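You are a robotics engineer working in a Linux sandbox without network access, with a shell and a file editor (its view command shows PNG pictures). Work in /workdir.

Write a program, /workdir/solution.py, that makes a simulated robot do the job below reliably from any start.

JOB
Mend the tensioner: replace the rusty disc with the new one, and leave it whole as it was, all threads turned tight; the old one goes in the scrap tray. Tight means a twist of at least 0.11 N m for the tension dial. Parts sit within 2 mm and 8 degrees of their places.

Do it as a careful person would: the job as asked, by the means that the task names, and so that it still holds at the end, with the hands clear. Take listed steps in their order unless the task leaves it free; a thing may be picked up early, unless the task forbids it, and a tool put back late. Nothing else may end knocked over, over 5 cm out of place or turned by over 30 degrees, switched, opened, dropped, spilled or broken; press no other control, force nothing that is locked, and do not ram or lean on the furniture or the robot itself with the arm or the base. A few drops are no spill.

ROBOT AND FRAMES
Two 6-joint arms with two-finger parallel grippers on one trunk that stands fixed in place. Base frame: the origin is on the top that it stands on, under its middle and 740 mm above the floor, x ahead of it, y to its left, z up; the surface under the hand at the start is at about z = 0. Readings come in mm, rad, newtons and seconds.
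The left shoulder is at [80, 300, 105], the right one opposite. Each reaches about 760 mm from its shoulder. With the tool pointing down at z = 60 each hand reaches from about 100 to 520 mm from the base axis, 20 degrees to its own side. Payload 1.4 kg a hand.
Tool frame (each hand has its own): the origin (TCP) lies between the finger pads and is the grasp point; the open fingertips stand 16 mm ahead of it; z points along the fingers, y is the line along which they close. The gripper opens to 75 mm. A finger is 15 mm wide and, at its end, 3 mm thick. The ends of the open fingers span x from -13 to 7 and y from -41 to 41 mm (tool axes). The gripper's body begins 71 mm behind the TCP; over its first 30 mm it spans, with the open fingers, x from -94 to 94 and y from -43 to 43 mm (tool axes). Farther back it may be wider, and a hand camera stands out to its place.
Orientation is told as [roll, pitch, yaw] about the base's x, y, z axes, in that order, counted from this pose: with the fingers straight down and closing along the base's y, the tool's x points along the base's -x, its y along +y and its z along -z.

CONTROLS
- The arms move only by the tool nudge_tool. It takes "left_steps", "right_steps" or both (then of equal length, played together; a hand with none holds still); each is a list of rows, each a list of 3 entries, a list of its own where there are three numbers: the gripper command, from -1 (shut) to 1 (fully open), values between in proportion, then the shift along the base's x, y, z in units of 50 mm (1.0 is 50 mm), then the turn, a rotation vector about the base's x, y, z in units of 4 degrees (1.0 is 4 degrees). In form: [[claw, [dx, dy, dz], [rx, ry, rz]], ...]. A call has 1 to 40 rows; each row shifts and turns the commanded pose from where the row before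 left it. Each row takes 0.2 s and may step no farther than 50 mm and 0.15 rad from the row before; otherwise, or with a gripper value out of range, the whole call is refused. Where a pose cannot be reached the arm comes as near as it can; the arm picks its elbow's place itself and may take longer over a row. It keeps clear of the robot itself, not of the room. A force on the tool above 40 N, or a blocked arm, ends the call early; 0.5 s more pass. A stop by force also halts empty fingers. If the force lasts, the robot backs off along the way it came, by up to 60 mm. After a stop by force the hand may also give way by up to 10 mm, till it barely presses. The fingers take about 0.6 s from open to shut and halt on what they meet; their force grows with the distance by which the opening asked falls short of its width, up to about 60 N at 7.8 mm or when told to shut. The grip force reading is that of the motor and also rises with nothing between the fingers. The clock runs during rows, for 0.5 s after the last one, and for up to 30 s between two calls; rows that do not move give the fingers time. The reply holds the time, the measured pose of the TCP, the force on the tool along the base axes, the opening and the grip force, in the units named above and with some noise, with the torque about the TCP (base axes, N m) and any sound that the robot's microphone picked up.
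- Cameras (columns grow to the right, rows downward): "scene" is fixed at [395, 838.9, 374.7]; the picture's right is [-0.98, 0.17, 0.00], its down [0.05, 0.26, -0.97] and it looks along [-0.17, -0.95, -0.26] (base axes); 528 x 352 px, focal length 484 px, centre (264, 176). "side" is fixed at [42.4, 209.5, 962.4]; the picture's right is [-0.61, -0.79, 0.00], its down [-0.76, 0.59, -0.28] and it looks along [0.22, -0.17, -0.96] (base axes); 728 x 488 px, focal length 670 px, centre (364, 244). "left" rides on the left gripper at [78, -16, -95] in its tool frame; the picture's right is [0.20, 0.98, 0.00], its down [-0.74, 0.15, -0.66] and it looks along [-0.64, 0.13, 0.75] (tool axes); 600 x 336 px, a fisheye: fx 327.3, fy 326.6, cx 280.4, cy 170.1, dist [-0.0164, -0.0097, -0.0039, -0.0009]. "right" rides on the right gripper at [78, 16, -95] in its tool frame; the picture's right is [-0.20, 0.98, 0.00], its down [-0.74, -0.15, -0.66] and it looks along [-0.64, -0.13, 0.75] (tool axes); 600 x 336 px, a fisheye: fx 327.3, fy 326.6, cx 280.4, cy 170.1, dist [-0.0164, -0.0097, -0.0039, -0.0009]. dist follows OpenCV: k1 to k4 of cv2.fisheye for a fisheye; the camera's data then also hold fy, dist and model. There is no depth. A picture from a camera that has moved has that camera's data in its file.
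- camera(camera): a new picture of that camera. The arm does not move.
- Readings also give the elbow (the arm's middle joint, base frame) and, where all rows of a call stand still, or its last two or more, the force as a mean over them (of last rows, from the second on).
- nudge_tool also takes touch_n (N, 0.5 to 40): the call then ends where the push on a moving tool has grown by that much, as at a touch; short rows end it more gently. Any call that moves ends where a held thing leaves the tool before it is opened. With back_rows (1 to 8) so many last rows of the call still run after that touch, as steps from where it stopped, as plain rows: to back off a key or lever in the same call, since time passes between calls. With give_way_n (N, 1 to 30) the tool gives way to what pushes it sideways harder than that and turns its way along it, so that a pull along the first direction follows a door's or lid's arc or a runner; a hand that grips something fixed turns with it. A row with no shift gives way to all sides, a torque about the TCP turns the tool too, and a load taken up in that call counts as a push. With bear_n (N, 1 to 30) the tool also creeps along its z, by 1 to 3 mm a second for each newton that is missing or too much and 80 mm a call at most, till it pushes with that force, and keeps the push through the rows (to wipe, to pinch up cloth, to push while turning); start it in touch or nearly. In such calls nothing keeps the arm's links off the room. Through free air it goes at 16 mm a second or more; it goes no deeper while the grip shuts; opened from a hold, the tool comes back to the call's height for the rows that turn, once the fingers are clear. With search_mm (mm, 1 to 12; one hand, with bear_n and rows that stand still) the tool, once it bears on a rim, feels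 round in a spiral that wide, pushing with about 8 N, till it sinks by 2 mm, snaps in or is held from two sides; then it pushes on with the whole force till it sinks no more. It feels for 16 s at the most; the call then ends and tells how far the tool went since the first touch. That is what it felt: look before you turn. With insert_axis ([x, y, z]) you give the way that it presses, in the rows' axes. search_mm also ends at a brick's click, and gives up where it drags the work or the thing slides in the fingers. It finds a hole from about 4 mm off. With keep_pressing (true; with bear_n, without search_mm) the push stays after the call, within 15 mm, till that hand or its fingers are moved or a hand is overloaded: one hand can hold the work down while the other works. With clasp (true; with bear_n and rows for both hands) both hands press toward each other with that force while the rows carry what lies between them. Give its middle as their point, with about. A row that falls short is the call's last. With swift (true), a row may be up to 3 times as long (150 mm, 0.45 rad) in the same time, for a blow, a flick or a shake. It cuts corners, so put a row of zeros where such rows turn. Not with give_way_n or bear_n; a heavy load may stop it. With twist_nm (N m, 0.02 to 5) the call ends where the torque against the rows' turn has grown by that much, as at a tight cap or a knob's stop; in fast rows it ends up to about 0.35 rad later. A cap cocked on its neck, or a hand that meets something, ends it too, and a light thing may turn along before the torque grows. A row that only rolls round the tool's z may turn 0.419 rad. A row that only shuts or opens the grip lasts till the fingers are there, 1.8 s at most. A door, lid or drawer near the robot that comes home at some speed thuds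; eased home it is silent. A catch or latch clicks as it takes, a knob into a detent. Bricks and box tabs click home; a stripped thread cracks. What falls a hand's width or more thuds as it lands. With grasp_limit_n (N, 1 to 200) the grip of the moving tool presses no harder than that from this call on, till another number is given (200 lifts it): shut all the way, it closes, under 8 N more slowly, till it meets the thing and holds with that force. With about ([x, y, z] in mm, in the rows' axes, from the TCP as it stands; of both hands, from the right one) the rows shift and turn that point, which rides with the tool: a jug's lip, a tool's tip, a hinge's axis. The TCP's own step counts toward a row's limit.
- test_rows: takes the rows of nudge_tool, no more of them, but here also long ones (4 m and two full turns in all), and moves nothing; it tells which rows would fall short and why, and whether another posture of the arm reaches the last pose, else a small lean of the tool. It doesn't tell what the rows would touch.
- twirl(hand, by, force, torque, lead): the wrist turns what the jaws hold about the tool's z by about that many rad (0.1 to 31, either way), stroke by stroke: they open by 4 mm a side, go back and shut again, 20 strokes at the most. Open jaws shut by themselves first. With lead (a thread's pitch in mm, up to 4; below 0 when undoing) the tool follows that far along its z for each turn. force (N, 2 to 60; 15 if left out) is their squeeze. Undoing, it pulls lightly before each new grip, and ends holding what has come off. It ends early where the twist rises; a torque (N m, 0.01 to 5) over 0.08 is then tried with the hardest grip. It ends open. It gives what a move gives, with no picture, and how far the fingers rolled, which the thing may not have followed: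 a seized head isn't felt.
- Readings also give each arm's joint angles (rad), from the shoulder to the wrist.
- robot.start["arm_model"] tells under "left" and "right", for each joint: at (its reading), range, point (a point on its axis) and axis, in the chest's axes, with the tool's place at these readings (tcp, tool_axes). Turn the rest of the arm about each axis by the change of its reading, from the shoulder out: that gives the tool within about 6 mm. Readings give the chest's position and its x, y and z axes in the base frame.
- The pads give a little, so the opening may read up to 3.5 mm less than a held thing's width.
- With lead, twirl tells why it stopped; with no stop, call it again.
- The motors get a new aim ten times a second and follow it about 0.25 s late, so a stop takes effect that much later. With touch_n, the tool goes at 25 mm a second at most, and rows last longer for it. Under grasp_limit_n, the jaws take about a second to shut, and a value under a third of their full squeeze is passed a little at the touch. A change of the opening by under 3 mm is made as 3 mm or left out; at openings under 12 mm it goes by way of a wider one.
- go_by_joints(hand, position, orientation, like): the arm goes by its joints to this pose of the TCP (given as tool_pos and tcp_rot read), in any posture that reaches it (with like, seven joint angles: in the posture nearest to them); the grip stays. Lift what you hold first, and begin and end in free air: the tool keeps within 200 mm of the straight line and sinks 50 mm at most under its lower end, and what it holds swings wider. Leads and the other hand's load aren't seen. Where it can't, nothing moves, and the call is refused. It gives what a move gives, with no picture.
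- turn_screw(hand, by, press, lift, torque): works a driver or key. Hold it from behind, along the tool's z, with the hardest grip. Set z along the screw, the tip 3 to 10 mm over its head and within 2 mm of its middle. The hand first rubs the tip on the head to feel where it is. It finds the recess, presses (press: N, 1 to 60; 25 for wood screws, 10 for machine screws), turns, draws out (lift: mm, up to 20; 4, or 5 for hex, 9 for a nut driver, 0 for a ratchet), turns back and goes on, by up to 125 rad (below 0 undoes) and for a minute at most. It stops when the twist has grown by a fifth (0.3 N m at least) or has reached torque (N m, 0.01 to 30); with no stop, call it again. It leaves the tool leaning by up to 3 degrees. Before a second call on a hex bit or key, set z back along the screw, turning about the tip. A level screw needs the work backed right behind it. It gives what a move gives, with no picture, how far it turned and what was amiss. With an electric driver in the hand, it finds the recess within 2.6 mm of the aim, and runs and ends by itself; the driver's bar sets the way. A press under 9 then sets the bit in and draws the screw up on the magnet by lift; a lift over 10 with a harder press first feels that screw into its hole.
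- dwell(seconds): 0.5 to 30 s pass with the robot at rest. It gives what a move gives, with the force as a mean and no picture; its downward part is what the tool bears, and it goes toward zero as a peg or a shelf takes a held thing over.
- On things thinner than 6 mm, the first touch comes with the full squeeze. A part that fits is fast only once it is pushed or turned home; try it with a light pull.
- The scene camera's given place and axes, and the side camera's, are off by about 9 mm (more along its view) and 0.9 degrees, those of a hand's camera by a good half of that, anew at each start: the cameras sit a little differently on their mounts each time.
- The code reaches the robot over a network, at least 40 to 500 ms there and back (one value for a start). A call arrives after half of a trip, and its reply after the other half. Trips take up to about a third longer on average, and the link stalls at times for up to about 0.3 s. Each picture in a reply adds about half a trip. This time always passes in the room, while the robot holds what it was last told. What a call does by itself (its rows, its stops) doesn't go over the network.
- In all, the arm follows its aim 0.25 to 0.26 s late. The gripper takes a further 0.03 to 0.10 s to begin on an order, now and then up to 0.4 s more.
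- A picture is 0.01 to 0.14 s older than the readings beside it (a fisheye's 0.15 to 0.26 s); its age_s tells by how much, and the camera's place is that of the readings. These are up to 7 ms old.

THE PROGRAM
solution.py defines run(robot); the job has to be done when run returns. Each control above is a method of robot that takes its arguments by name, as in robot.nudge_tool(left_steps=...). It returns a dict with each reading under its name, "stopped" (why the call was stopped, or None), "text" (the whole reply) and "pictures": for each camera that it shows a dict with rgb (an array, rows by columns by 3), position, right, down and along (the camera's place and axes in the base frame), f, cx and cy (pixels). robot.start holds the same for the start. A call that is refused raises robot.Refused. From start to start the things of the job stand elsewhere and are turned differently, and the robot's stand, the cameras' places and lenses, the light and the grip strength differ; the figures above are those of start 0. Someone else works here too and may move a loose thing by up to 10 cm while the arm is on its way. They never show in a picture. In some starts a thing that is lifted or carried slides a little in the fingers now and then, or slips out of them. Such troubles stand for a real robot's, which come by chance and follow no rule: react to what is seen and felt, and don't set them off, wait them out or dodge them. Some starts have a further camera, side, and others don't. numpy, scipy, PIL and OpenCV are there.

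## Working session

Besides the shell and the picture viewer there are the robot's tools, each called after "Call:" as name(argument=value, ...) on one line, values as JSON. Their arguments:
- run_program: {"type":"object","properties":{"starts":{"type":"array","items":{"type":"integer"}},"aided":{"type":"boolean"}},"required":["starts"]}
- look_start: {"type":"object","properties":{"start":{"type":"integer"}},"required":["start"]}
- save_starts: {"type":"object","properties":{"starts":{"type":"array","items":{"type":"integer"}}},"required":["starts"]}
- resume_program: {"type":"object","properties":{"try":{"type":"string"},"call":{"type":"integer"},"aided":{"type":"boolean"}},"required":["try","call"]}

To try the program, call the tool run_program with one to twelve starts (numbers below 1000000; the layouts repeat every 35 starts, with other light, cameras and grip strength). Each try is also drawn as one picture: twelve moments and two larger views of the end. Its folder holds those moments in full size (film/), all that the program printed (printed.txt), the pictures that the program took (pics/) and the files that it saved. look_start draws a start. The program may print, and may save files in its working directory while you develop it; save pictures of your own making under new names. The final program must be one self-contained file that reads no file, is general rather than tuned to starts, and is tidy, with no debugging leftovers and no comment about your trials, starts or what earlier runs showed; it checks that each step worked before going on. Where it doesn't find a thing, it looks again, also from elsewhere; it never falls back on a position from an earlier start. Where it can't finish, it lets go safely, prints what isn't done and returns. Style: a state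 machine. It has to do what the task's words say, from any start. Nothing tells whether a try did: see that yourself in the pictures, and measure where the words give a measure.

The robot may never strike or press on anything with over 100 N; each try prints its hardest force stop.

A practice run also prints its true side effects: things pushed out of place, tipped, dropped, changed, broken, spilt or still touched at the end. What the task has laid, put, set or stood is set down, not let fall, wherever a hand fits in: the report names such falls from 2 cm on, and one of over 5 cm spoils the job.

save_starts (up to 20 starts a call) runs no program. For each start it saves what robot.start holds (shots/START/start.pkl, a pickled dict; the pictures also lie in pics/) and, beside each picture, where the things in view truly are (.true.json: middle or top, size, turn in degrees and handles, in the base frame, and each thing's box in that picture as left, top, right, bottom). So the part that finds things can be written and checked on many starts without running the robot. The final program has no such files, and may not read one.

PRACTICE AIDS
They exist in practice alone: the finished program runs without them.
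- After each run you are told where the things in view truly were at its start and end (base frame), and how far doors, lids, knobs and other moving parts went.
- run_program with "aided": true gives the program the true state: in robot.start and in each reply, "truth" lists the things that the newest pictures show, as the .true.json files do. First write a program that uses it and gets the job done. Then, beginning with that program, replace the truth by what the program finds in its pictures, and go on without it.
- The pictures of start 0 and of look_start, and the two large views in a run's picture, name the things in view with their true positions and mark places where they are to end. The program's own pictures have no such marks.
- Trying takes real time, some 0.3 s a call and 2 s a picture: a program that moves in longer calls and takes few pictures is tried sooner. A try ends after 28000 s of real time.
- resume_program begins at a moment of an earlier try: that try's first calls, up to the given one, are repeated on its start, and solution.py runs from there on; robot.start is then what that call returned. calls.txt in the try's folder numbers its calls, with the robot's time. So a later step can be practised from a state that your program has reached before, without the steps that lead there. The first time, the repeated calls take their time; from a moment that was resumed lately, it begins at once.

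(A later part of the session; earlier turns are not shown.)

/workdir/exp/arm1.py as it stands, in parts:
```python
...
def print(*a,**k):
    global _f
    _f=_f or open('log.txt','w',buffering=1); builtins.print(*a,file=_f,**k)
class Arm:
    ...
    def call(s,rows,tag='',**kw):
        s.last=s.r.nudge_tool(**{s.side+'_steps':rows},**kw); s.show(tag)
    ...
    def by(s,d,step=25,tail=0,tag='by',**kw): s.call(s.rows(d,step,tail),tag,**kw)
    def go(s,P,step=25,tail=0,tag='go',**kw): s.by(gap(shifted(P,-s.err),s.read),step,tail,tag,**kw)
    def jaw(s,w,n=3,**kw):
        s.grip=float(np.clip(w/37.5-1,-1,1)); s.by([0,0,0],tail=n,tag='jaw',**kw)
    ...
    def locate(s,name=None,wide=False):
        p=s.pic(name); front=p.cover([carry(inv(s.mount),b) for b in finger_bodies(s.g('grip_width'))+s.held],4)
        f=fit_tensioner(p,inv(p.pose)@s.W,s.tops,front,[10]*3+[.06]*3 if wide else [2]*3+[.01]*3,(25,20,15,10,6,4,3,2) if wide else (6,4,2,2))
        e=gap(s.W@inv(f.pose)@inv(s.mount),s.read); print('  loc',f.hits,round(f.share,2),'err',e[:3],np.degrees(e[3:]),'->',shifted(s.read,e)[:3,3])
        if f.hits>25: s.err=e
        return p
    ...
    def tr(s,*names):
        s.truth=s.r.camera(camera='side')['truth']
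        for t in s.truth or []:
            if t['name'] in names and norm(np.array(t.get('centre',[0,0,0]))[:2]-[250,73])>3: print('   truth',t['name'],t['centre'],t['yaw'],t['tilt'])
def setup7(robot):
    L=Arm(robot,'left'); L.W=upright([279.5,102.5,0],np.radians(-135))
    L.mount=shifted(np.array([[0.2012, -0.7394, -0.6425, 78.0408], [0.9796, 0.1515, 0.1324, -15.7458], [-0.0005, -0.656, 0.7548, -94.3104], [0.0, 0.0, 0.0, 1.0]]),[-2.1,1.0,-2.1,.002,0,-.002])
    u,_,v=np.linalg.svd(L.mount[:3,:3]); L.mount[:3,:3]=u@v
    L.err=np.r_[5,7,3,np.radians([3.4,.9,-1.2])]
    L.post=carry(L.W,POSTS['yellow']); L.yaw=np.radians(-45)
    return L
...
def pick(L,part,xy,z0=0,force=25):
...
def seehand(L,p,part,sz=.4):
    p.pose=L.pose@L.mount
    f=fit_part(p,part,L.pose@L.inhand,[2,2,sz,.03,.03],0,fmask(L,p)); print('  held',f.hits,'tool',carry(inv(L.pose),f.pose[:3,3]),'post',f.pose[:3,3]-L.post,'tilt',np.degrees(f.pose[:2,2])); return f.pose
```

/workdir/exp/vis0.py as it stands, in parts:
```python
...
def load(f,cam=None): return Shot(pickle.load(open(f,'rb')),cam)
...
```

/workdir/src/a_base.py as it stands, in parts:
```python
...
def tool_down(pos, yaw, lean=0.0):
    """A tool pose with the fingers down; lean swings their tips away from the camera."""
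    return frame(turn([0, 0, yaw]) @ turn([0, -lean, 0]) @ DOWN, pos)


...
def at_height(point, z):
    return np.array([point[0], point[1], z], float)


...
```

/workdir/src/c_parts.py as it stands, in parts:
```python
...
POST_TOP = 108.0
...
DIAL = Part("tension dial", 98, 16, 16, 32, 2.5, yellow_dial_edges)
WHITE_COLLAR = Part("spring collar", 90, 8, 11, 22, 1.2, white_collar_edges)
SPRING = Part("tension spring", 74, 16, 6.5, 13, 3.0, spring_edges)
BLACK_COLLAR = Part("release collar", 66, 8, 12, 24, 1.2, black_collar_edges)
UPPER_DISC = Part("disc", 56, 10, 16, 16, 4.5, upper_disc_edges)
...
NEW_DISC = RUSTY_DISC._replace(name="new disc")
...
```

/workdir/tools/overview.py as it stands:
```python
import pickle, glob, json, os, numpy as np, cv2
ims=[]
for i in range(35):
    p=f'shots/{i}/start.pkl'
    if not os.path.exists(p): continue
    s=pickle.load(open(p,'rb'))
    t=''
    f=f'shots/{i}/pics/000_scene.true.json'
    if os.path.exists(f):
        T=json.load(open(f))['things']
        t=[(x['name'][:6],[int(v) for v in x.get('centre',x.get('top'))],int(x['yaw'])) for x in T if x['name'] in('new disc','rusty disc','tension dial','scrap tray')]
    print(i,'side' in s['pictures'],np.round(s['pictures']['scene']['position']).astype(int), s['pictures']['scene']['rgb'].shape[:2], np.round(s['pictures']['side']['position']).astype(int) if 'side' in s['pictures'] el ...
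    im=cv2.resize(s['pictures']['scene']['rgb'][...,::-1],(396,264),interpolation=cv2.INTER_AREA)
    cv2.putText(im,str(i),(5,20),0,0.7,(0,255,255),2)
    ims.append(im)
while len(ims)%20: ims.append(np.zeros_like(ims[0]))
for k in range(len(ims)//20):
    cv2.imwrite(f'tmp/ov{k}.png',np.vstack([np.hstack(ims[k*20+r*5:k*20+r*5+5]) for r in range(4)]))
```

View /workdir/start0/pics/000_side.png

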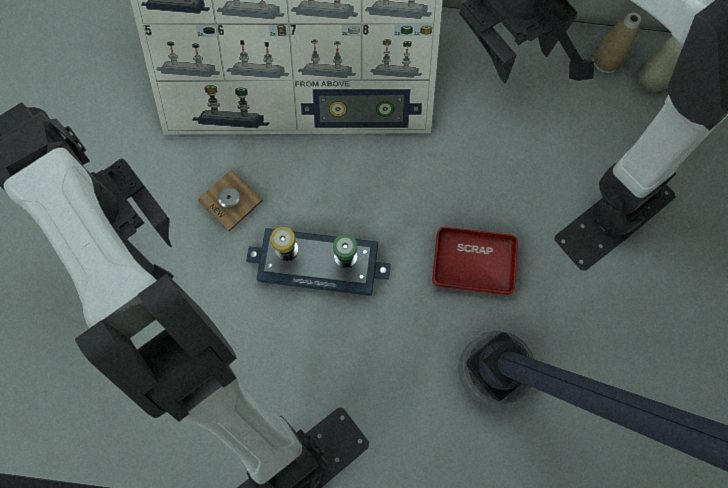

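```bash
cd /workdir && python3 tools/overview.py; ls shots/*/pics/*true.json | awk -F/ '{print $2}' | sort -un | tr '\n' ' '
```

```text
0 True [395 839 375] (352, 528) [ 42 210 962] [398 297 119] [ 306 -297  126] 
1 True [ -90 1052  494] (352, 528) [ 576 -402  799] [397 297 120] [ 398 -297  127] 
2 True [996 408 424] (352, 528) [ 323 1030  869] [397 297 119] [ 306 -298  126] 
3 True [-472  186  350] (352, 528) [-157 -206  790] [397 297 113] [ 388 -221  120] 
4 True [-160  500  633] (352, 528) [ -72  -60 1284] [398 297 114] [ 398 -297  120] 
5 True [-457  103  480] (352, 528) [868 279 690] [398 297 113] [ 389 -221  120] 
6 True [ 231 -936  395] (352, 528) [-231  106  812] [306 297 120] [ 398 -297  119] 
7 True [504 801 421] (352, 528) [1112  540  842] [399 297 110] [ 307 -298  125] [('new di', [427, 123, 13], -170), ('tensio', [309, 132, 106], -135), ('tensio', [250, 73, 106], -135), ('rusty ', [309, 132, 51], -135), ('scrap ', [138, -81, 4], -135)]
8 True [-78  13 628] (352, 528) [-327  458  713] [305 297 128] [ 397 -297  121] 
9 True [ 380 1157  499] (352, 528) [806 419 674] [398 297 127] [ 309 -297  181] [('new di', [269, 223, 13], -137), ('tensio', [309, 132, 106], -135), ('tensio', [250, 73, 106], -135), ('rusty ', [309, 132, 51], -135), ('scrap ', [138, -81, 4], -135)]
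10 True [989 340 492] (352, 528) [-338   -9  728] [398 297 116] [ 306 -299  124] 
11 True [-356   37  517] (352, 528) [-294  336 1034] [388 220 124] [ 399 -297  128] 
12 True [-431  420  419] (352, 528) [ -96 -235 1287] [388 220 126] [ 398 -297  120] [('new di', [258, 353, 13], -91), ('tensio', [275, 162, 106], -90), ('tensio', [275, 78, 106], -90), ('rusty ', [275, 162, 51], -90), ('scrap ', [305, -110, 4], -90)]
13 True [-383  203  647] (352, 528) [855 445 647] [397 297 117] [ 306 -297  123] [('new di', [355, 283, 13], -143), ('tensio', [309, 132, 106], -135), ('tensio', [250, 73, 106], -135), ('rusty ', [309, 132, 51], -135), ('scrap ', [138, -81, 4], -135)]
14 True [-10 731 405] (352, 528) [386 985 770] [397 297 133] [ 398 -297  121] 
15 True [-58 829 325] (352, 528) [580 829 325] [397 297 126] [ 398 -297  121] 
16 True [328 863 385] (352, 528) [ 53 224 972] [397 297 119] [ 306 -297  125] 
17 True [143 900 403] (352, 528) [ -92  -47 1010] [307 298 108] [ 398 -296  118] 
18 True [-107   29  607] (352, 528) [214 797 485] [397 297 107] [ 387 -221  122] 
19 True [130 857 372] (352, 528) [-316  466  722] [395 297 137] [ 398 -297  121] 
20 True [433 742 620] (352, 528) [ -34 -138 1020] [396 297 119] [ 397 -296  124] 
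21 True [-404   40  405] (352, 528) [ 10 467 608] [388 220 130] [ 399 -296  120] [('new di', [191, 21, 13], -72), ('tensio', [292, -115, 106], -45), ('tensio', [351, -175, 106], -45), ('rusty ', [292, -115, 51], -45), ('scrap ', [506, -286, 4], -45), ('scrap ', [506, -286, 10], -45)]
22 True [-22 783 344] (352, 528) [-203 -312  779] [397 297 128] [ 399 -297  119] [('new di', [303, 336, 13], -55), ('tensio', [275, 212, 106], -90), ('tensio', [275, 128, 106], -90), ('rusty ', [275, 212, 51], -90), ('scrap ', [305, -60, 4], -90)]
23 True [958 459 383] (352, 528) [-260   99  760] [399 297 112] [ 389 -220  128] [('new di', [427, 261, 13], -170), ('tensio', [309, 132, 106], -135), ('tensio', [250, 73, 106], -135), ('rusty ', [309, 132, 51], -135), ('scrap ', [138, -81, 4], -135)]
24 True [-85   8 619] (352, 528) [217 756 500] [398 296 116] [ 398 -297  120] [('new di', [251, 302, 13], -125), ('tensio', [275, 162, 106], -90), ('tensio', [275, 78, 106], -90), ('rusty ', [275, 162, 51], -90), ('scrap ', [305, -110, 4], -90), ('scrap ', [305, -110, 10], -90)]
25 True [171 799 432] (352, 528) [-198 -394  757] [397 296 114] [ 398 -297  120] [('new di', [290, 315, 13], -117), ('tensio', [275, 162, 106], -90), ('tensio', [275, 78, 106], -90), ('rusty ', [275, 162, 51], -90), ('scrap ', [305, -110, 4], -90)]
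26 True [952 475 343] (352, 528) [-324   61  699] [400 297 120] [ 388 -221  123] [('new di', [310, 316, 13], -118), ('tensio', [309, 132, 106], -135), ('tensio', [250, 73, 106], -135), ('rusty ', [309, 132, 51], -135), ('scrap ', [138, -81, 4], -135)]
27 True [-428   59  603] (352, 528) [922 331 603] [395 297 120] [ 305 -299  126] 
28 True [317 855 356] (352, 528) [-207 -118  826] [396 297 118] [ 306 -297  126] 
29 True [-338  126  684] (352, 528) [876 241 683] [397 297 114] [ 388 -221  121] 
30 True [423 819 430] (352, 528) [888 269 685] [398 296 123] [ 306 -297  127] 
31 True [ -85 1089  490] (352, 528) [421 929 916] [397 297 113] [ 398 -297  120] 
32 True [434 746 505] (352, 528) [ -29  361 1234] [399 297 114] [ 388 -220  121] [('new di', [401, 237, 13], -140), ('tensio', [309, 132, 106], -135), ('tensio', [250, 73, 106], -135), ('rusty ', [309, 132, 51], -135), ('scrap ', [138, -81, 4], -135)]
33 True [-449  218  404] (352, 528) [-490  108 1023] [398 297 104] [ 388 -221  122] 
34 True [-109  752  497] (352, 528) [513 801 497] [399 297 145] [ 397 -297  121] [('new di', [157, 263, 13], -89), ('tensio', [275, 212, 106], -90), ('tensio', [275, 128, 106], -90), ('rusty ', [275, 212, 51], -90), ('scrap ', [305, -60, 4], -90)]
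7 9 12 13 21 22 23 24 25 26 32 34 
```

View /workdir/tmp/ov0.png

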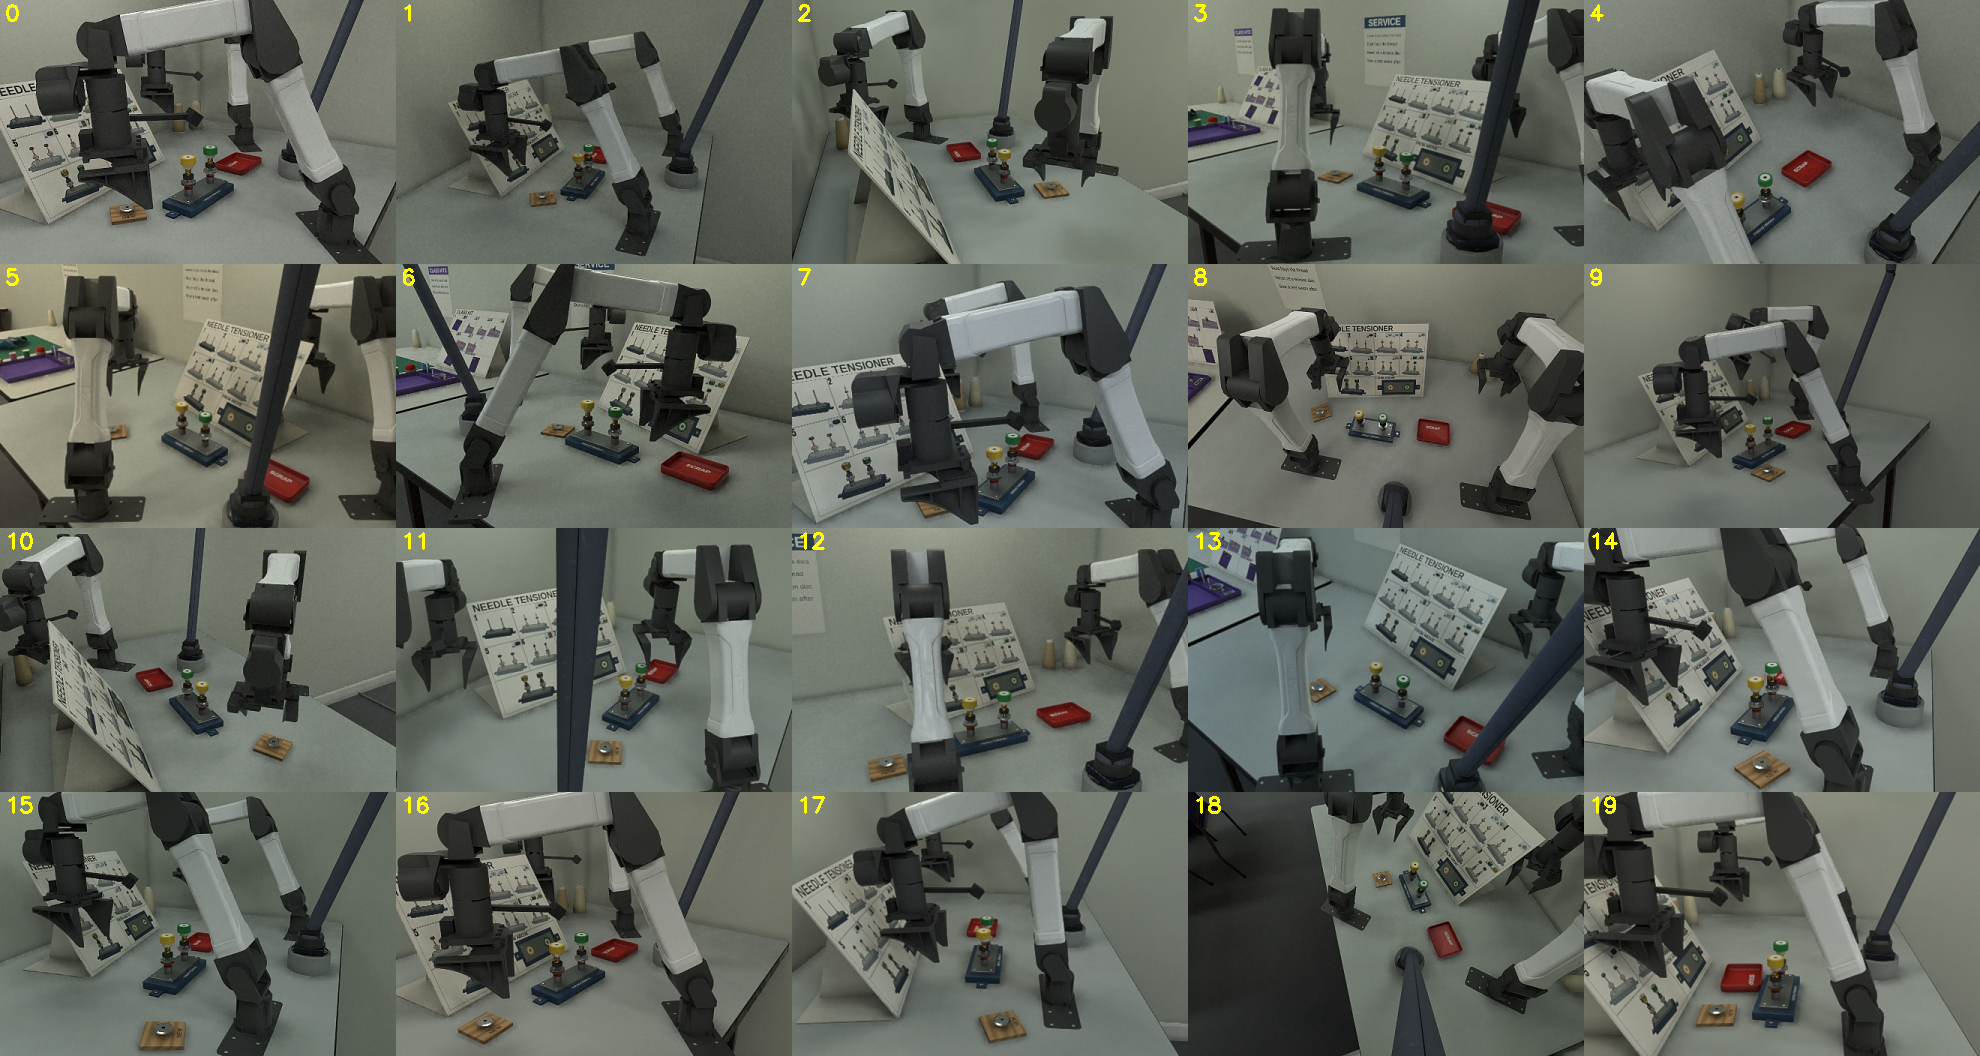

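```bash
cd /workdir && sed -n 1,75p runs/008_start7/log.txt | cut -c1-190
```

```text
by t1.1 p [383.1 304.  141.9] tilt [-1.96  3.2 ] F [3.2, 0.9, 1.4] T [0.02, 0.02, 0.02] w 74.9 0.0 
go t3.5 p [309.4 133.6 146.3] tilt [0.05 0.09] F [-0.6, 0.5, -0.4] T [0.0, -0.01, 0.02] w 74.9 0.0 
  loc 209 0.97 err [3.88 7.49 0.15] [ 3.5   0.92 -1.16] -> [308.28 134.09 143.45]
go t5.0 p [310.08 131.59 141.55] tilt [ 0.32 -0.22] F [1.5, 0.7, 0.2] T [0.01, 0.01, 0.02] w 74.9 0.1 
  loc 204 0.97 err [3.61 8.2  0.01] [ 3.73  0.97 -1.11] -> [309.81 132.3  141.41]
jaw t7.2 p [309.11 132.1  140.11] tilt [0.13 0.17] F [-0.3, -1.3, 0.5] T [0.01, 0.03, -0.04] w 50.0 0.2 
go t8.8 p [310.01 131.2  116.41] tilt [ 0.06 -0.28] F [0.4, 0.3, -0.5] T [-0.01, -0.03, 0.01] w 50.0 0.1 
  loc 206 0.92 err [ 3.2   8.07 -0.02] [ 3.68  0.94 -1.37] -> [309.6  131.07 116.38]
go t10.4 p [309.9  132.17 115.18] tilt [0.28 0.01] F [-0.5, 0.0, 0.2] T [-0.05, 0.01, 0.0] w 50.0 0.0 
  loc 202 0.9 err [3.13 8.16 0.31] [ 3.67  1.02 -1.33] -> [309.83 132.26 115.51]
back0 t14.7 p [307.53 131.66 113.31] tilt [0.18 0.57] F [0.6, -1.0, -1.0] T [0.01, -0.04, 0.01] w 50.0 0.0  left hand out of reach, approached as far as the arm can:row 15 (row 15: joint 6 a
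jaw t16.7 p [307.43 131.56 113.51] tilt [0.4  0.46] F [-0.3, -0.3, -0.3] T [-0.08, 0.01, 0.01] w 31.1 18.7 
turn t21.1 p [309.53 132.36 112.41] tilt [-0.69  0.67] F [-1.0, 0.3, -2.9] T [-0.1, 0.11, -0.04] w 31.1 19.3 
jaw t22.3 p [309.73 132.06 113.11] tilt [-0.58  0.63] F [0.4, -0.2, -0.6] T [-0.01, -0.03, -0.02] w 46.2 0.0 
back1 t26.7 p [309.13 130.96 119.81] tilt [-0.87  0.44] F [0.8, -0.5, -0.1] T [-0.02, 0.02, 0.0] w 46.2 0.0  left hand out of reach, approached as far as the arm can:row 18 (row 18: joint 6 
jaw t28.5 p [308.83 132.06 119.81] tilt [-0.91  0.55] F [0.3, 0.7, -0.4] T [-0.07, -0.02, 0.0] w 30.4 18.7 
turn t33.2 p [310.43 132.76 118.51] tilt [0.29 0.17] F [2.8, 0.0, 2.1] T [0.15, 0.17, -0.07] w 30.4 18.8 
jaw t34.4 p [309.93 132.46 118.31] tilt [0.28 0.3 ] F [-1.1, 0.7, 0.5] T [0.0, 0.01, 0.0] w 46.5 0.1 
back2 t38.8 p [308.13 129.36 114.51] tilt [0.33 0.13] F [0.9, 1.2, -0.1] T [0.01, 0.0, 0.0] w 46.5 0.1  left hand out of reach, approached as far as the arm can:row 18 (row 18: joint 6 at it
jaw t40.6 p [307.33 131.46 114.51] tilt [0.08 0.47] F [-0.1, -1.3, 1.0] T [0.15, 0.01, 0.03] w 31.1 17.7 
turn t45.1 p [311.13 132.46 113.11] tilt [-0.41  0.7 ] F [1.3, -0.5, -0.2] T [0.05, 0.07, -0.04] w 31.1 17.5 
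jaw t46.3 p [310.53 132.26 114.91] tilt [-0.17  0.49] F [-0.2, 0.4, -0.6] T [0.02, -0.01, -0.02] w 46.2 0.1 
back3 t50.7 p [308.73 129.96 118.81] tilt [-0.46  0.05] F [-0.1, -0.2, 0.8] T [-0.03, -0.03, 0.01] w 46.2 0.1  left hand out of reach, approached as far as the arm can:row 18 (row 18: joint 
jaw t52.5 p [307.73 131.56 118.81] tilt [-0.35  0.26] F [0.3, -0.9, 0.1] T [0.13, 0.12, 0.0] w 31.1 18.3 
turn t56.9 p [310.73 131.86 117.31] tilt [0.04 0.51] F [1.8, 0.8, 1.8] T [0.0, 0.07, 0.01] w 31.1 18.1 
jaw t58.1 p [310.23 131.46 117.21] tilt [-0.11  0.44] F [-0.4, -0.1, 0.5] T [0.03, 0.01, 0.01] w 46.2 0.1 
back4 t62.4 p [307.63 129.16 116.81] tilt [-0.35  0.21] F [0.0, -1.0, -0.2] T [-0.02, 0.01, 0.01] w 46.2 0.0  left hand out of reach, approached as far as the arm can:row 18 (row 18: joint 6
jaw t64.3 p [306.73 131.06 116.51] tilt [-0.71  0.39] F [-0.5, 0.5, -0.4] T [-0.05, -0.03, 0.03] w 30.4 18.3 
turn t68.7 p [311.23 131.46 115.01] tilt [-0.69  0.67] F [1.3, -0.3, -0.1] T [-0.26, 0.06, -0.01] w 30.4 18.3 
jaw t69.9 p [310.33 131.16 115.71] tilt [-0.71  0.75] F [1.1, -0.1, -0.4] T [-0.02, 0.04, -0.05] w 45.5 0.1 
back5 t74.2 p [307.73 132.76 120.31] tilt [-0.6  -0.19] F [0.5, -0.9, -0.2] T [0.01, -0.01, -0.02] w 45.5 0.0  left hand out of reach, approached as far as the arm can:row 18 (row 18: joint 
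jaw t76.0 p [308.23 132.26 120.81] tilt [-0.46 -0.26] F [-0.1, -1.9, -0.4] T [0.07, 0.02, 0.0] w 31.1 18.6 
turn t80.4 p [310.33 132.86 119.01] tilt [0.19 0.04] F [0.0, -1.2, 1.8] T [0.22, -0.08, -0.05] w 31.1 18.7 
jaw t81.6 p [310.13 132.66 119.01] tilt [0.22 0.1 ] F [0.6, -0.2, 0.2] T [0.01, 0.01, -0.02] w 45.8 0.2 
back6 t86.0 p [307.03 132.46 118.71] tilt [-0.    0.32] F [0.0, -0.7, 0.9] T [-0.02, 0.05, 0.01] w 45.8 0.1  left hand out of reach, approached as far as the arm can:row 18 (row 18: joint 6 
jaw t87.8 p [307.23 131.86 119.11] tilt [ 0.2  -0.15] F [0.5, -0.9, 1.2] T [0.24, 0.04, -0.03] w 31.1 18.9 
turn t92.2 p [310.73 132.66 117.51] tilt [-0.12  0.16] F [-0.1, 0.4, 0.0] T [0.08, -0.15, 0.02] w 31.1 19.1 
jaw t93.4 p [310.53 132.66 118.41] tilt [ 0.07 -0.02] F [-0.6, -0.1, 0.1] T [-0.03, 0.01, -0.01] w 45.8 0.0 
back7 t97.8 p [307.33 130.76 118.81] tilt [-0.14  0.46] F [0.9, -0.2, 0.1] T [-0.03, 0.04, 0.02] w 45.8 0.1  left hand out of reach, approached as far as the arm can:row 18 (row 18: joint 6 
jaw t99.8 p [307.43 131.76 119.21] tilt [0.01 0.39] F [0.1, -0.8, 0.1] T [-0.04, 0.04, 0.0] w 30.4 18.5 
turn t104.2 p [310.33 132.56 117.91] tilt [0.03 0.41] F [-0.9, 1.5, -0.8] T [0.01, -0.04, -0.05] w 30.4 19.0 
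pull t105.6 p [309.83 132.86 118.11] tilt [-0.03  0.56] F [-1.7, 1.0, -5.6] T [0.02, -0.01, 0.0] w 30.4 19.3 
  loc 121 0.92 err [ 3.47  7.1  -0.89] [ 3.56  0.91 -1.34] -> [310.17 131.8  116.91]
by t107.1 p [310.57 130.6  116.91] tilt [0.18 0.27] F [1.5, 0.0, -0.6] T [-0.02, 0.03, -0.04] w 30.4 18.9 
jaw t108.2 p [310.27 130.4  117.21] tilt [0.14 0.16] F [0.4, -0.1, 1.4] T [0.0, -0.04, -0.01] w 45.5 0.1 
back8 t112.6 p [306.97 130.2  119.71] tilt [0.02 0.36] F [2.1, -1.0, 1.3] T [0.01, -0.01, 0.01] w 45.5 0.1  left hand out of reach, approached as far as the arm can:row 18 (row 18: joint 6 a
jaw t114.5 p [306.97 130.5  119.71] tilt [0.16 0.11] F [0.5, -0.4, 0.9] T [0.0, 0.04, 0.04] w 31.1 18.6 
turn t118.8 p [311.77 131.4  118.41] tilt [ 0.63 -0.29] F [0.0, -0.5, -0.8] T [-0.13, -0.07, -0.01] w 31.1 18.2 
pull t120.2 p [311.27 131.7  118.61] tilt [-0.3   0.15] F [-1.3, 1.8, -5.2] T [-0.03, -0.12, -0.08] w 31.1 19.0 
  loc 121 0.94 err [ 3.21  6.91 -0.99] [ 3.53  0.85 -1.49] -> [311.01 131.51 118.51]
by t121.6 p [311.81 131.21 118.21] tilt [0.03 0.01] F [1.4, -2.4, 1.8] T [0.21, 0.04, -0.03] w 31.1 18.3 
jaw t122.8 p [309.71 132.21 119.21] tilt [ 0.17 -0.28] F [-0.5, -0.9, -0.4] T [-0.01, -0.01, 0.01] w 46.2 0.2 
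back9 t127.2 p [307.41 133.21 120.01] tilt [0.07 0.14] F [-0.5, 0.0, 0.9] T [-0.02, -0.03, 0.01] w 46.2 0.0  left hand out of reach, approached as far as the arm can:row 18 (row 18: joint 6 
jaw t129.0 p [307.81 130.71 120.11] tilt [ 0.37 -0.3 ] F [1.2, -0.9, 1.1] T [0.25, 0.12, -0.01] w 31.1 18.6 
turn t133.4 p [310.71 132.21 118.61] tilt [ 0.44 -0.57] F [0.2, -0.3, 0.4] T [-0.03, 0.06, -0.02] w 31.1 18.1 
pull t134.8 p [309.81 132.71 118.91] tilt [ 0.21 -0.54] F [-1.9, -0.5, -6.5] T [-0.01, -0.01, -0.01] w 31.1 17.9 
  loc 122 0.93 err [ 2.96  6.29 -1.16] [ 3.51  0.92 -1.42] -> [309.56 132.09 118.74]
by t136.3 p [310.56 131.89 118.34] tilt [ 0.23 -0.77] F [0.4, -2.9, 0.6] T [0.18, -0.13, 0.0] w 31.1 18.8 
jaw t137.5 p [309.36 132.49 118.44] tilt [ 0.02 -0.56] F [-1.1, 0.0, -0.4] T [-0.01, -0.03, -0.01] w 45.8 0.1 
back10 t141.9 p [308.06 133.39 121.04] tilt [0.12 0.47] F [0.1, 0.0, -0.9] T [0.01, 0.03, 0.0] w 45.8 0.0  left hand out of reach, approached as far as the arm can:row 18 (row 18: joint 6 at
jaw t143.6 p [309.36 131.19 121.64] tilt [ 0.52 -0.24] F [-0.1, -0.7, -0.2] T [0.04, 0.0, 0.05] w 30.4 18.3 
turn t148.1 p [309.16 131.99 119.84] tilt [ 0.14 -0.86] F [0.0, 0.4, 0.7] T [0.01, -0.03, -0.02] w 30.4 18.3 
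pull t149.5 p [307.96 133.69 127.04] tilt [-0.23 -0.58] F [-0.2, 0.5, -0.6] T [-0.01, 0.01, -0.03] w 30.4 18.4 
  loc 120 0.91 err [ 2.12  6.51 -0.6 ] [ 3.52  1.01 -1.31] -> [307.12 133.91 127.6 ]
lift t151.5 p [309.32 133.41 135.2 ] tilt [ 0.06 -0.31] F [0.1, 0.2, -0.1] T [-0.01, -0.01, -0.01] w 30.4 17.9 
  loc 153 0.95 err [ 3.55  8.17 -0.05] [ 3.58  1.01 -1.01] -> [310.75 135.07 135.75]
   truth tension dial [311.0, 134.0, 125.0] -62.0 1
go t154.4 p [330.95 259.97 140.35] tilt [-0.08  0.56] F [0.7, -0.1, 0.2] T [-0.01, -0.01, 0.02] w 30.4 18.6 
go t156.6 p [332.35 260.47  29.55] tilt [ 0.25 -0.  ] F [1.4, 0.3, -0.2] T [0.01, 0.03, 0.02] w 30.4 18.2 
touch t159.1 p [328.95 260.27  18.05] tilt [0.03 0.04] F [-0.6, -0.2, -0.6] T [-0.01, -0.03, -0.01] w 30.4 18.2  as was asked; the commanded pose now lies on the row's line, as far along as 
jaw t160.9 p [328.45 259.77  17.85] tilt [-0.09  0.06] F [-0.3, 0.0, -0.9] T [0.01, 0.03, -0.02] w 47.6 0.1 
by t162.5 p [328.15 259.87  41.65] tilt [-0.26  0.08] F [0.4, -0.4, 0.3] T [-0.01, -0.01, 0.0] w 47.6 0.0 
   truth tension dial [326.0, 255.0, 8.0] -27.0 0
go t165.0 p [329.75 260.47 137.15] tilt [-0.35  0.16] F [-0.4, -0.1, 0.0] T [-0.02, -0.04, 0.0] w 47.6 0.2 
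jaw t166.1 p [330.35 260.97 138.15] tilt [-0.09  0.  ] F [-0.9, 0.0, -0.4] T [-0.01, 0.02, 0.01] w 39.5 0.1 
```

```bash
cd /workdir && python3 -c "
import pickle,glob
f=sorted(glob.glob('runs/008_start7/*down.pkl'))[0]
d=pickle.load(open(f,'rb')); print(d['text']); print(list(d.keys()))
s=pickle.load(open('shots/7/start.pkl','rb')); print(s['arm_model']); print([k for k in s]); print({k:v for k,v in s['pictures']['left'].items() if k!='rgb'})
"; grep -n "search\|====\|down" runs/009_start7/log.txt | cut -c1-420 | tail -12
```

```text
time: 159.1
left_tool_pos: [325.4, 252.1, 18.1]
left_tcp_rot: [-0.058, -0.028, -0.155]
left_wrist_force: [-0.6, -0.2, -0.6]
left_wrist_torque: [-0.01, -0.03, -0.01]
left_grip_width: 30.4
left_grip_force: 18.2
left_joint angles: [0.143, 0.218, 0.0, 2.016, 0.881, 1.511, -0.012]
left_elbow: [136.0, 289.1, 363.2]
right_tool_pos: [307.2, -297.5, 125.1]
right_tcp_rot: [0.004, 0.019, 0.0]
right_wrist_force: [0.0, -0.3, -0.2]
right_wrist_torque: [-0.01, 0.0, 0.0]
right_grip_width: 74.9
right_grip_force: 0.0
right_joint angles: [0.007, 0.091, 0.0, 1.735, 1.335, 1.567, 0.007]
right_elbow: [104.1, -300.0, 367.8]
left joints allow a turn about the tool's z of: [2.094, -2.094]
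chest position: [-0.2, 0.3, 105.0]
chest axes: [[1.0, 0.0, 0.0], [0.0, 1.0, 0.0], [0.0, 0.0, 1.0]]
stopped in row 8 (left hand): the force on the tool changed by as much as was asked; the commanded pose now lies on the row's line, as far along as the tool got
['stopped', 'text', 'time', 'left_tool_pos', 'left_tcp_rot', 'left_wrist_force', 'left_wrist_torque', 'left_grip_width', 'left_grip_force', 'left_joint angles', 'left_elbow', 'right_tool_pos', 'right_tcp_rot', 'right_wrist_force', 'right_wrist_torque', 'right_grip_width', 'right_grip_force', 'right_joint angles', 'right_elbow', "left joints allow a turn about the tool's z of", 'chest position', 'chest axes', 'stopped in row 8 (left hand)', 'truth', 'pictures', 'est', 'mount']
{'left': {'at': [0.00541, 0.44768, 0.00017, 1.33535, 1.3741, 1.56713, 0.00646], 'range': [[-2.58309, 3.01942], [-1.53589, 2.05949], [0.0, 0.0], [0.03491, 3.05433], [-1.53589, 1.53589], [0.03491, 3.10669], [-2.05949, 2.05949]], 'point': [[60.0, 300.0, -40.9], [80.0, 299.9, 0.0], [80.0, 299.9, 0.0], [194.3, 299.2, 238.0], [446.4, 297.9, 245.0], [484.8, 297.7, 170.4], [444.7, 297.8, 135.8]], 'axis': [[0.0, 0.0, -1.0], [0.0054, 1.0, 0.0], [0.0, 0.0, 0.0], [0.0054, 1.0, 0.0], [0.0054, 1.0, 0.0], [0.9999, -0.0054, -0.0156], [0.0156, 0.0036, 0.9999]], 'slides': [False, False, False, False, False, False, False], 'tcp': [398.7, 297.3, 5.5], 'tool_axes': [[-0.9999, -0.001, 0.0156], [-0.0011, 1.0, -0.0036], [-0.0156, -0.0036, -0.9999]]}, 'right': {'at': [0.00733, 0.08988, 0.0, 1.73521, 1.33588, 1.56783, 0.00628], 'range': [[-2.58309, 3.01942], [-1.53589, 2.05949], [0.0, 0.0], [0.03491, 3.05433], [-1.53589, 1.53589], [0.03491, 3.10669], [-2.05949, 2.05949]], 'point': [[60.0, -300.0, -40.9], [80.0, -299.8, 0.0], [80.0, -299.8, 0.0], [103.7, -299.7, 263.0],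 [355.9, -297.8, 259.4], [394.0, -297.6, 184.7], [353.8, -297.8, 150.2]], 'axis': [[0.0, 0.0, 1.0], [-0.0073, 1.0, 0.0], [0.0, 0.0, 0.0], [-0.0073, 1.0, 0.0], [-0.0073, 1.0, 0.0], [-0.9998, -0.0073, 0.0194], [-0.0194, 0.0028, -0.9998]], 'slides': [False, False, False, False, False, False, False], 'tcp': [307.3, -297.4, 20.0], 'tool_axes': [[-0.9998, -0.001, 0.0194], [-0.0009, 1.0, 0.0028], [-0.0194, 0.0028, -0.9998]]}}
['stopped', 'text', 'time', 'left_tool_pos', 'left_tcp_rot', 'left_wrist_force', 'left_wrist_torque', 'left_grip_width', 'left_grip_force', 'left_joint angles', 'left_elbow', 'right_tool_pos', 'right_tcp_rot', 'right_wrist_force', 'right_wrist_torque', 'right_grip_width', 'right_grip_force', 'right_joint angles', 'right_elbow', 'chest position', 'chest axes', 'pictures', 'arm_model']
{'position': array([322.1, 281.7, 206. ]), 'right': array([-0.2035,  0.9791,  0.001 ]), 'down': array([0.7492, 0.155 , 0.6439]), 'along': array([ 0.6304,  0.1317, -0.765 ]), 'f': 327.3, 'cx': 280.4, 'cy': 170.1, 'fy': 326.6, 'dist': array([-0.0164, -0.0097, -0.0039, -0.0009]), 'model': 'fisheye', 'age_s': 0.227}
29:==== off (0, 0)
38:down t353.4 p [308.53 132.34 121.28] tilt [-0.12 -0.04] F [0.2, -0.8, 0.6] T [0.03, 0.0, 0.0] w 30.4 24.7 
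43:==== off (0.7, 0)
56:down t363.8 p [308.96 133.53 119.84] tilt [-0.17 -0.01] F [-0.2, -0.2, 0.2] T [0.02, 0.02, -0.04] w 30.4 24.2 
61:==== off (0, 1.2)
74:down t374.2 p [308.9  132.91 124.76] tilt [ 0.08 -0.34] F [0.4, -0.1, 0.0] T [-0.01, 0.02, 0.0] w 30.4 24.6 
78:search t397.1 p [309.95 131.99  64.03] tilt [-1.12  0.48] F [0.0, 0.5, 5.0] T [-0.02, -0.01, 0.03] w 30.4 24.4 
84:==== off (-1.2, 0)
96:down t407.2 p [308.16 133.15 119.93] tilt [ 1.32 -0.71] F [1.6, -0.1, -1.3] T [0.02, 0.01, -0.01] w 30.4 24.7 
101:==== off (1.5, -1.5)
114:down t417.6 p [310.47 130.88 127.28] tilt [ 1.04 -0.52] F [0.3, -0.2, 5.9] T [0.02, 0.04, -0.03] w 30.4 24.4 
118:search t432.7 p [308.19 132.3   65.24] tilt [-0.35 -0.64] F [0.0, -0.3, 0.4] T [-0.01, -0.01, 0.01] w 30.4 24.6 ank and bears again, or is held from two sides; the commanded pose is now the measured one
```

```bash
cd /workdir && cat > exp/e7.py <<'EOF'
def run(robot):
    L=setup7(robot); L.err[:3]=[3.3,7.9,0]; L.tops['yellow']=46; P=lambda z,y=0:tool_down(at_height(L.post,z),L.yaw+np.radians(y))
    L.locate()
    def align(part,off=(0,0)):
        for k in range(5):
            p=L.locate('al'); H=seehand(L,p,part); d=at_height(L.post,POST_TOP+2)+[*off,0]-H[:3,3]
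            if norm(d[:2])<.5 and abs(d[2])<1.2: break
            L.by(d,step=10,tail=1)
        return H
    for part,xy,z0 in [(NEW_DISC,(427,126),8),(UPPER_DISC._replace(clear=5.5),(291,358),0),(BLACK_COLLAR,(330,330),0),(SPRING,(370,300),0),(WHITE_COLLAR,(290,290),0),(DIAL,(330,260),0)]:
        print('=====',part.name); L.held=[]
        pick(L,part,xy,z0); L.go(P(135)); align(part)
        if part is DIAL: break
        L.by([0,0,-8],step=2,tail=1,tag='down'); p=L.locate('dn'); H=seehand(L,p,part)
        if H[2,3]>POST_TOP-2.5:
            L.by([0,0,4]); L.call([[L.grip,[0,0,0],[0,0,0]]]*3,'search',bear_n=4,search_mm=4); p=L.locate('se'); H=seehand(L,p,part)
        L.by([0,0,part.seat+3-H[2,3]],step=5,tail=1,tag='slide'); p=L.locate('sl'); H=seehand(L,p,part)
        L.by([0,0,-8],step=2,touch_n=3,tag='touch'); p=L.locate('seat'); H=seehand(L,p,part)
        L.jaw(part.width+16,n=1); L.held=[]; L.tops['yellow']=part.seat+part.height; L.locate('open'); L.go(P(135),step=10); L.locate('up'); L.tr(part.name)
    L.by([0,0,-10],step=2,tail=1,tag='down'); p=L.locate('dn'); H=seehand(L,p,DIAL); L.tr(DIAL.name)
    L.by([0,0,-3],step=2,tail=1,tag='down'); p=L.locate('dn'); H=seehand(L,p,DIAL); L.tr(DIAL.name)
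EOF
cat src/a_base.py src/b_models.py src/c_parts.py exp/arm1.py exp/e7.py > solution.py
```

```text
(no output)
```

Call:
resume_program(try="008_start7", call=205, aided=true)

```text
start 7: the program ran to its end; ended at 549 s after 183 calls; force stops 0; side effects: tension dial0 is still touched; picture: runs/010_start7/film.png
truly, at the start (base frame, mm): felt washer middle [309.0, 132.0, 44.0], turned -135.0 degrees; new disc middle [427.0, 123.0, 13.0], turned -170.0 degrees; disc middle [309.0, 132.0, 61.0], turned -135.0 degrees; release collar middle [309.0, 132.0, 70.0], turned -135.0 degrees; tension spring middle [309.0, 132.0, 82.0], turned -135.0 degrees; spring collar middle [309.0, 132.0, 94.0], turned -135.0 degrees; felt washer middle [250.0, 73.0, 44.0], turned -135.0 degrees; disc middle [250.0, 73.0, 51.0], turned -135.0 degrees; disc middle [250.0, 73.0, 61.0], turned -135.0 degrees; release collar middle [250.0, 73.0, 70.0], turned -135.0 degrees; tension spring middle [250.0, 73.0, 82.0], turned -135.0 degrees; spring collar middle [250.0, 73.0, 94.0], turned -135.0 degrees; tension dial middle [309.0, 132.0, 106.0], turned -135.0 degrees; tension dial middle [250.0, 73.0, 106.0], turned -135.0 degrees; rusty disc middle [309.0, 132.0, 51.0], turned -135.0 degrees; scrap tray top [138.0, -81.0, 4.0], turned -135.0 degrees
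truly, at the end (base frame, mm): felt washer middle [309.0, 133.0, 44.0], turned -153.0 degrees; new disc middle [309.0, 132.0, 51.0], turned 153.0 degrees; disc middle [310.0, 132.0, 61.0], turned -148.0 degrees; release collar middle [367.0, 352.0, 4.0], turned -94.0 degrees; tension spring middle [216.0, 237.0, 7.0], turned 88.0 degrees; spring collar middle [309.0, 132.0, 70.0], turned -135.0 degrees; felt washer middle [250.0, 73.0, 44.0], turned -135.0 degrees; disc middle [250.0, 73.0, 51.0], turned -135.0 degrees; disc middle [250.0, 73.0, 61.0], turned -135.0 degrees; release collar middle [250.0, 73.0, 70.0], turned -135.0 degrees; tension spring middle [250.0, 73.0, 82.0], turned -135.0 degrees; spring collar middle [250.0, 73.0, 94.0], turned -135.0 degrees; tension dial middle [309.0, 132.0, 110.0], turned -61.0 degrees; tension dial middle [250.0, 73.0, 106.0], turned -135.0 degrees; rusty disc middle [248.0, 247.0, 5.0], turned -118.0 degrees; scrap tray top [138.0, -81.0, 4.0], turned -135.0 degrees
```

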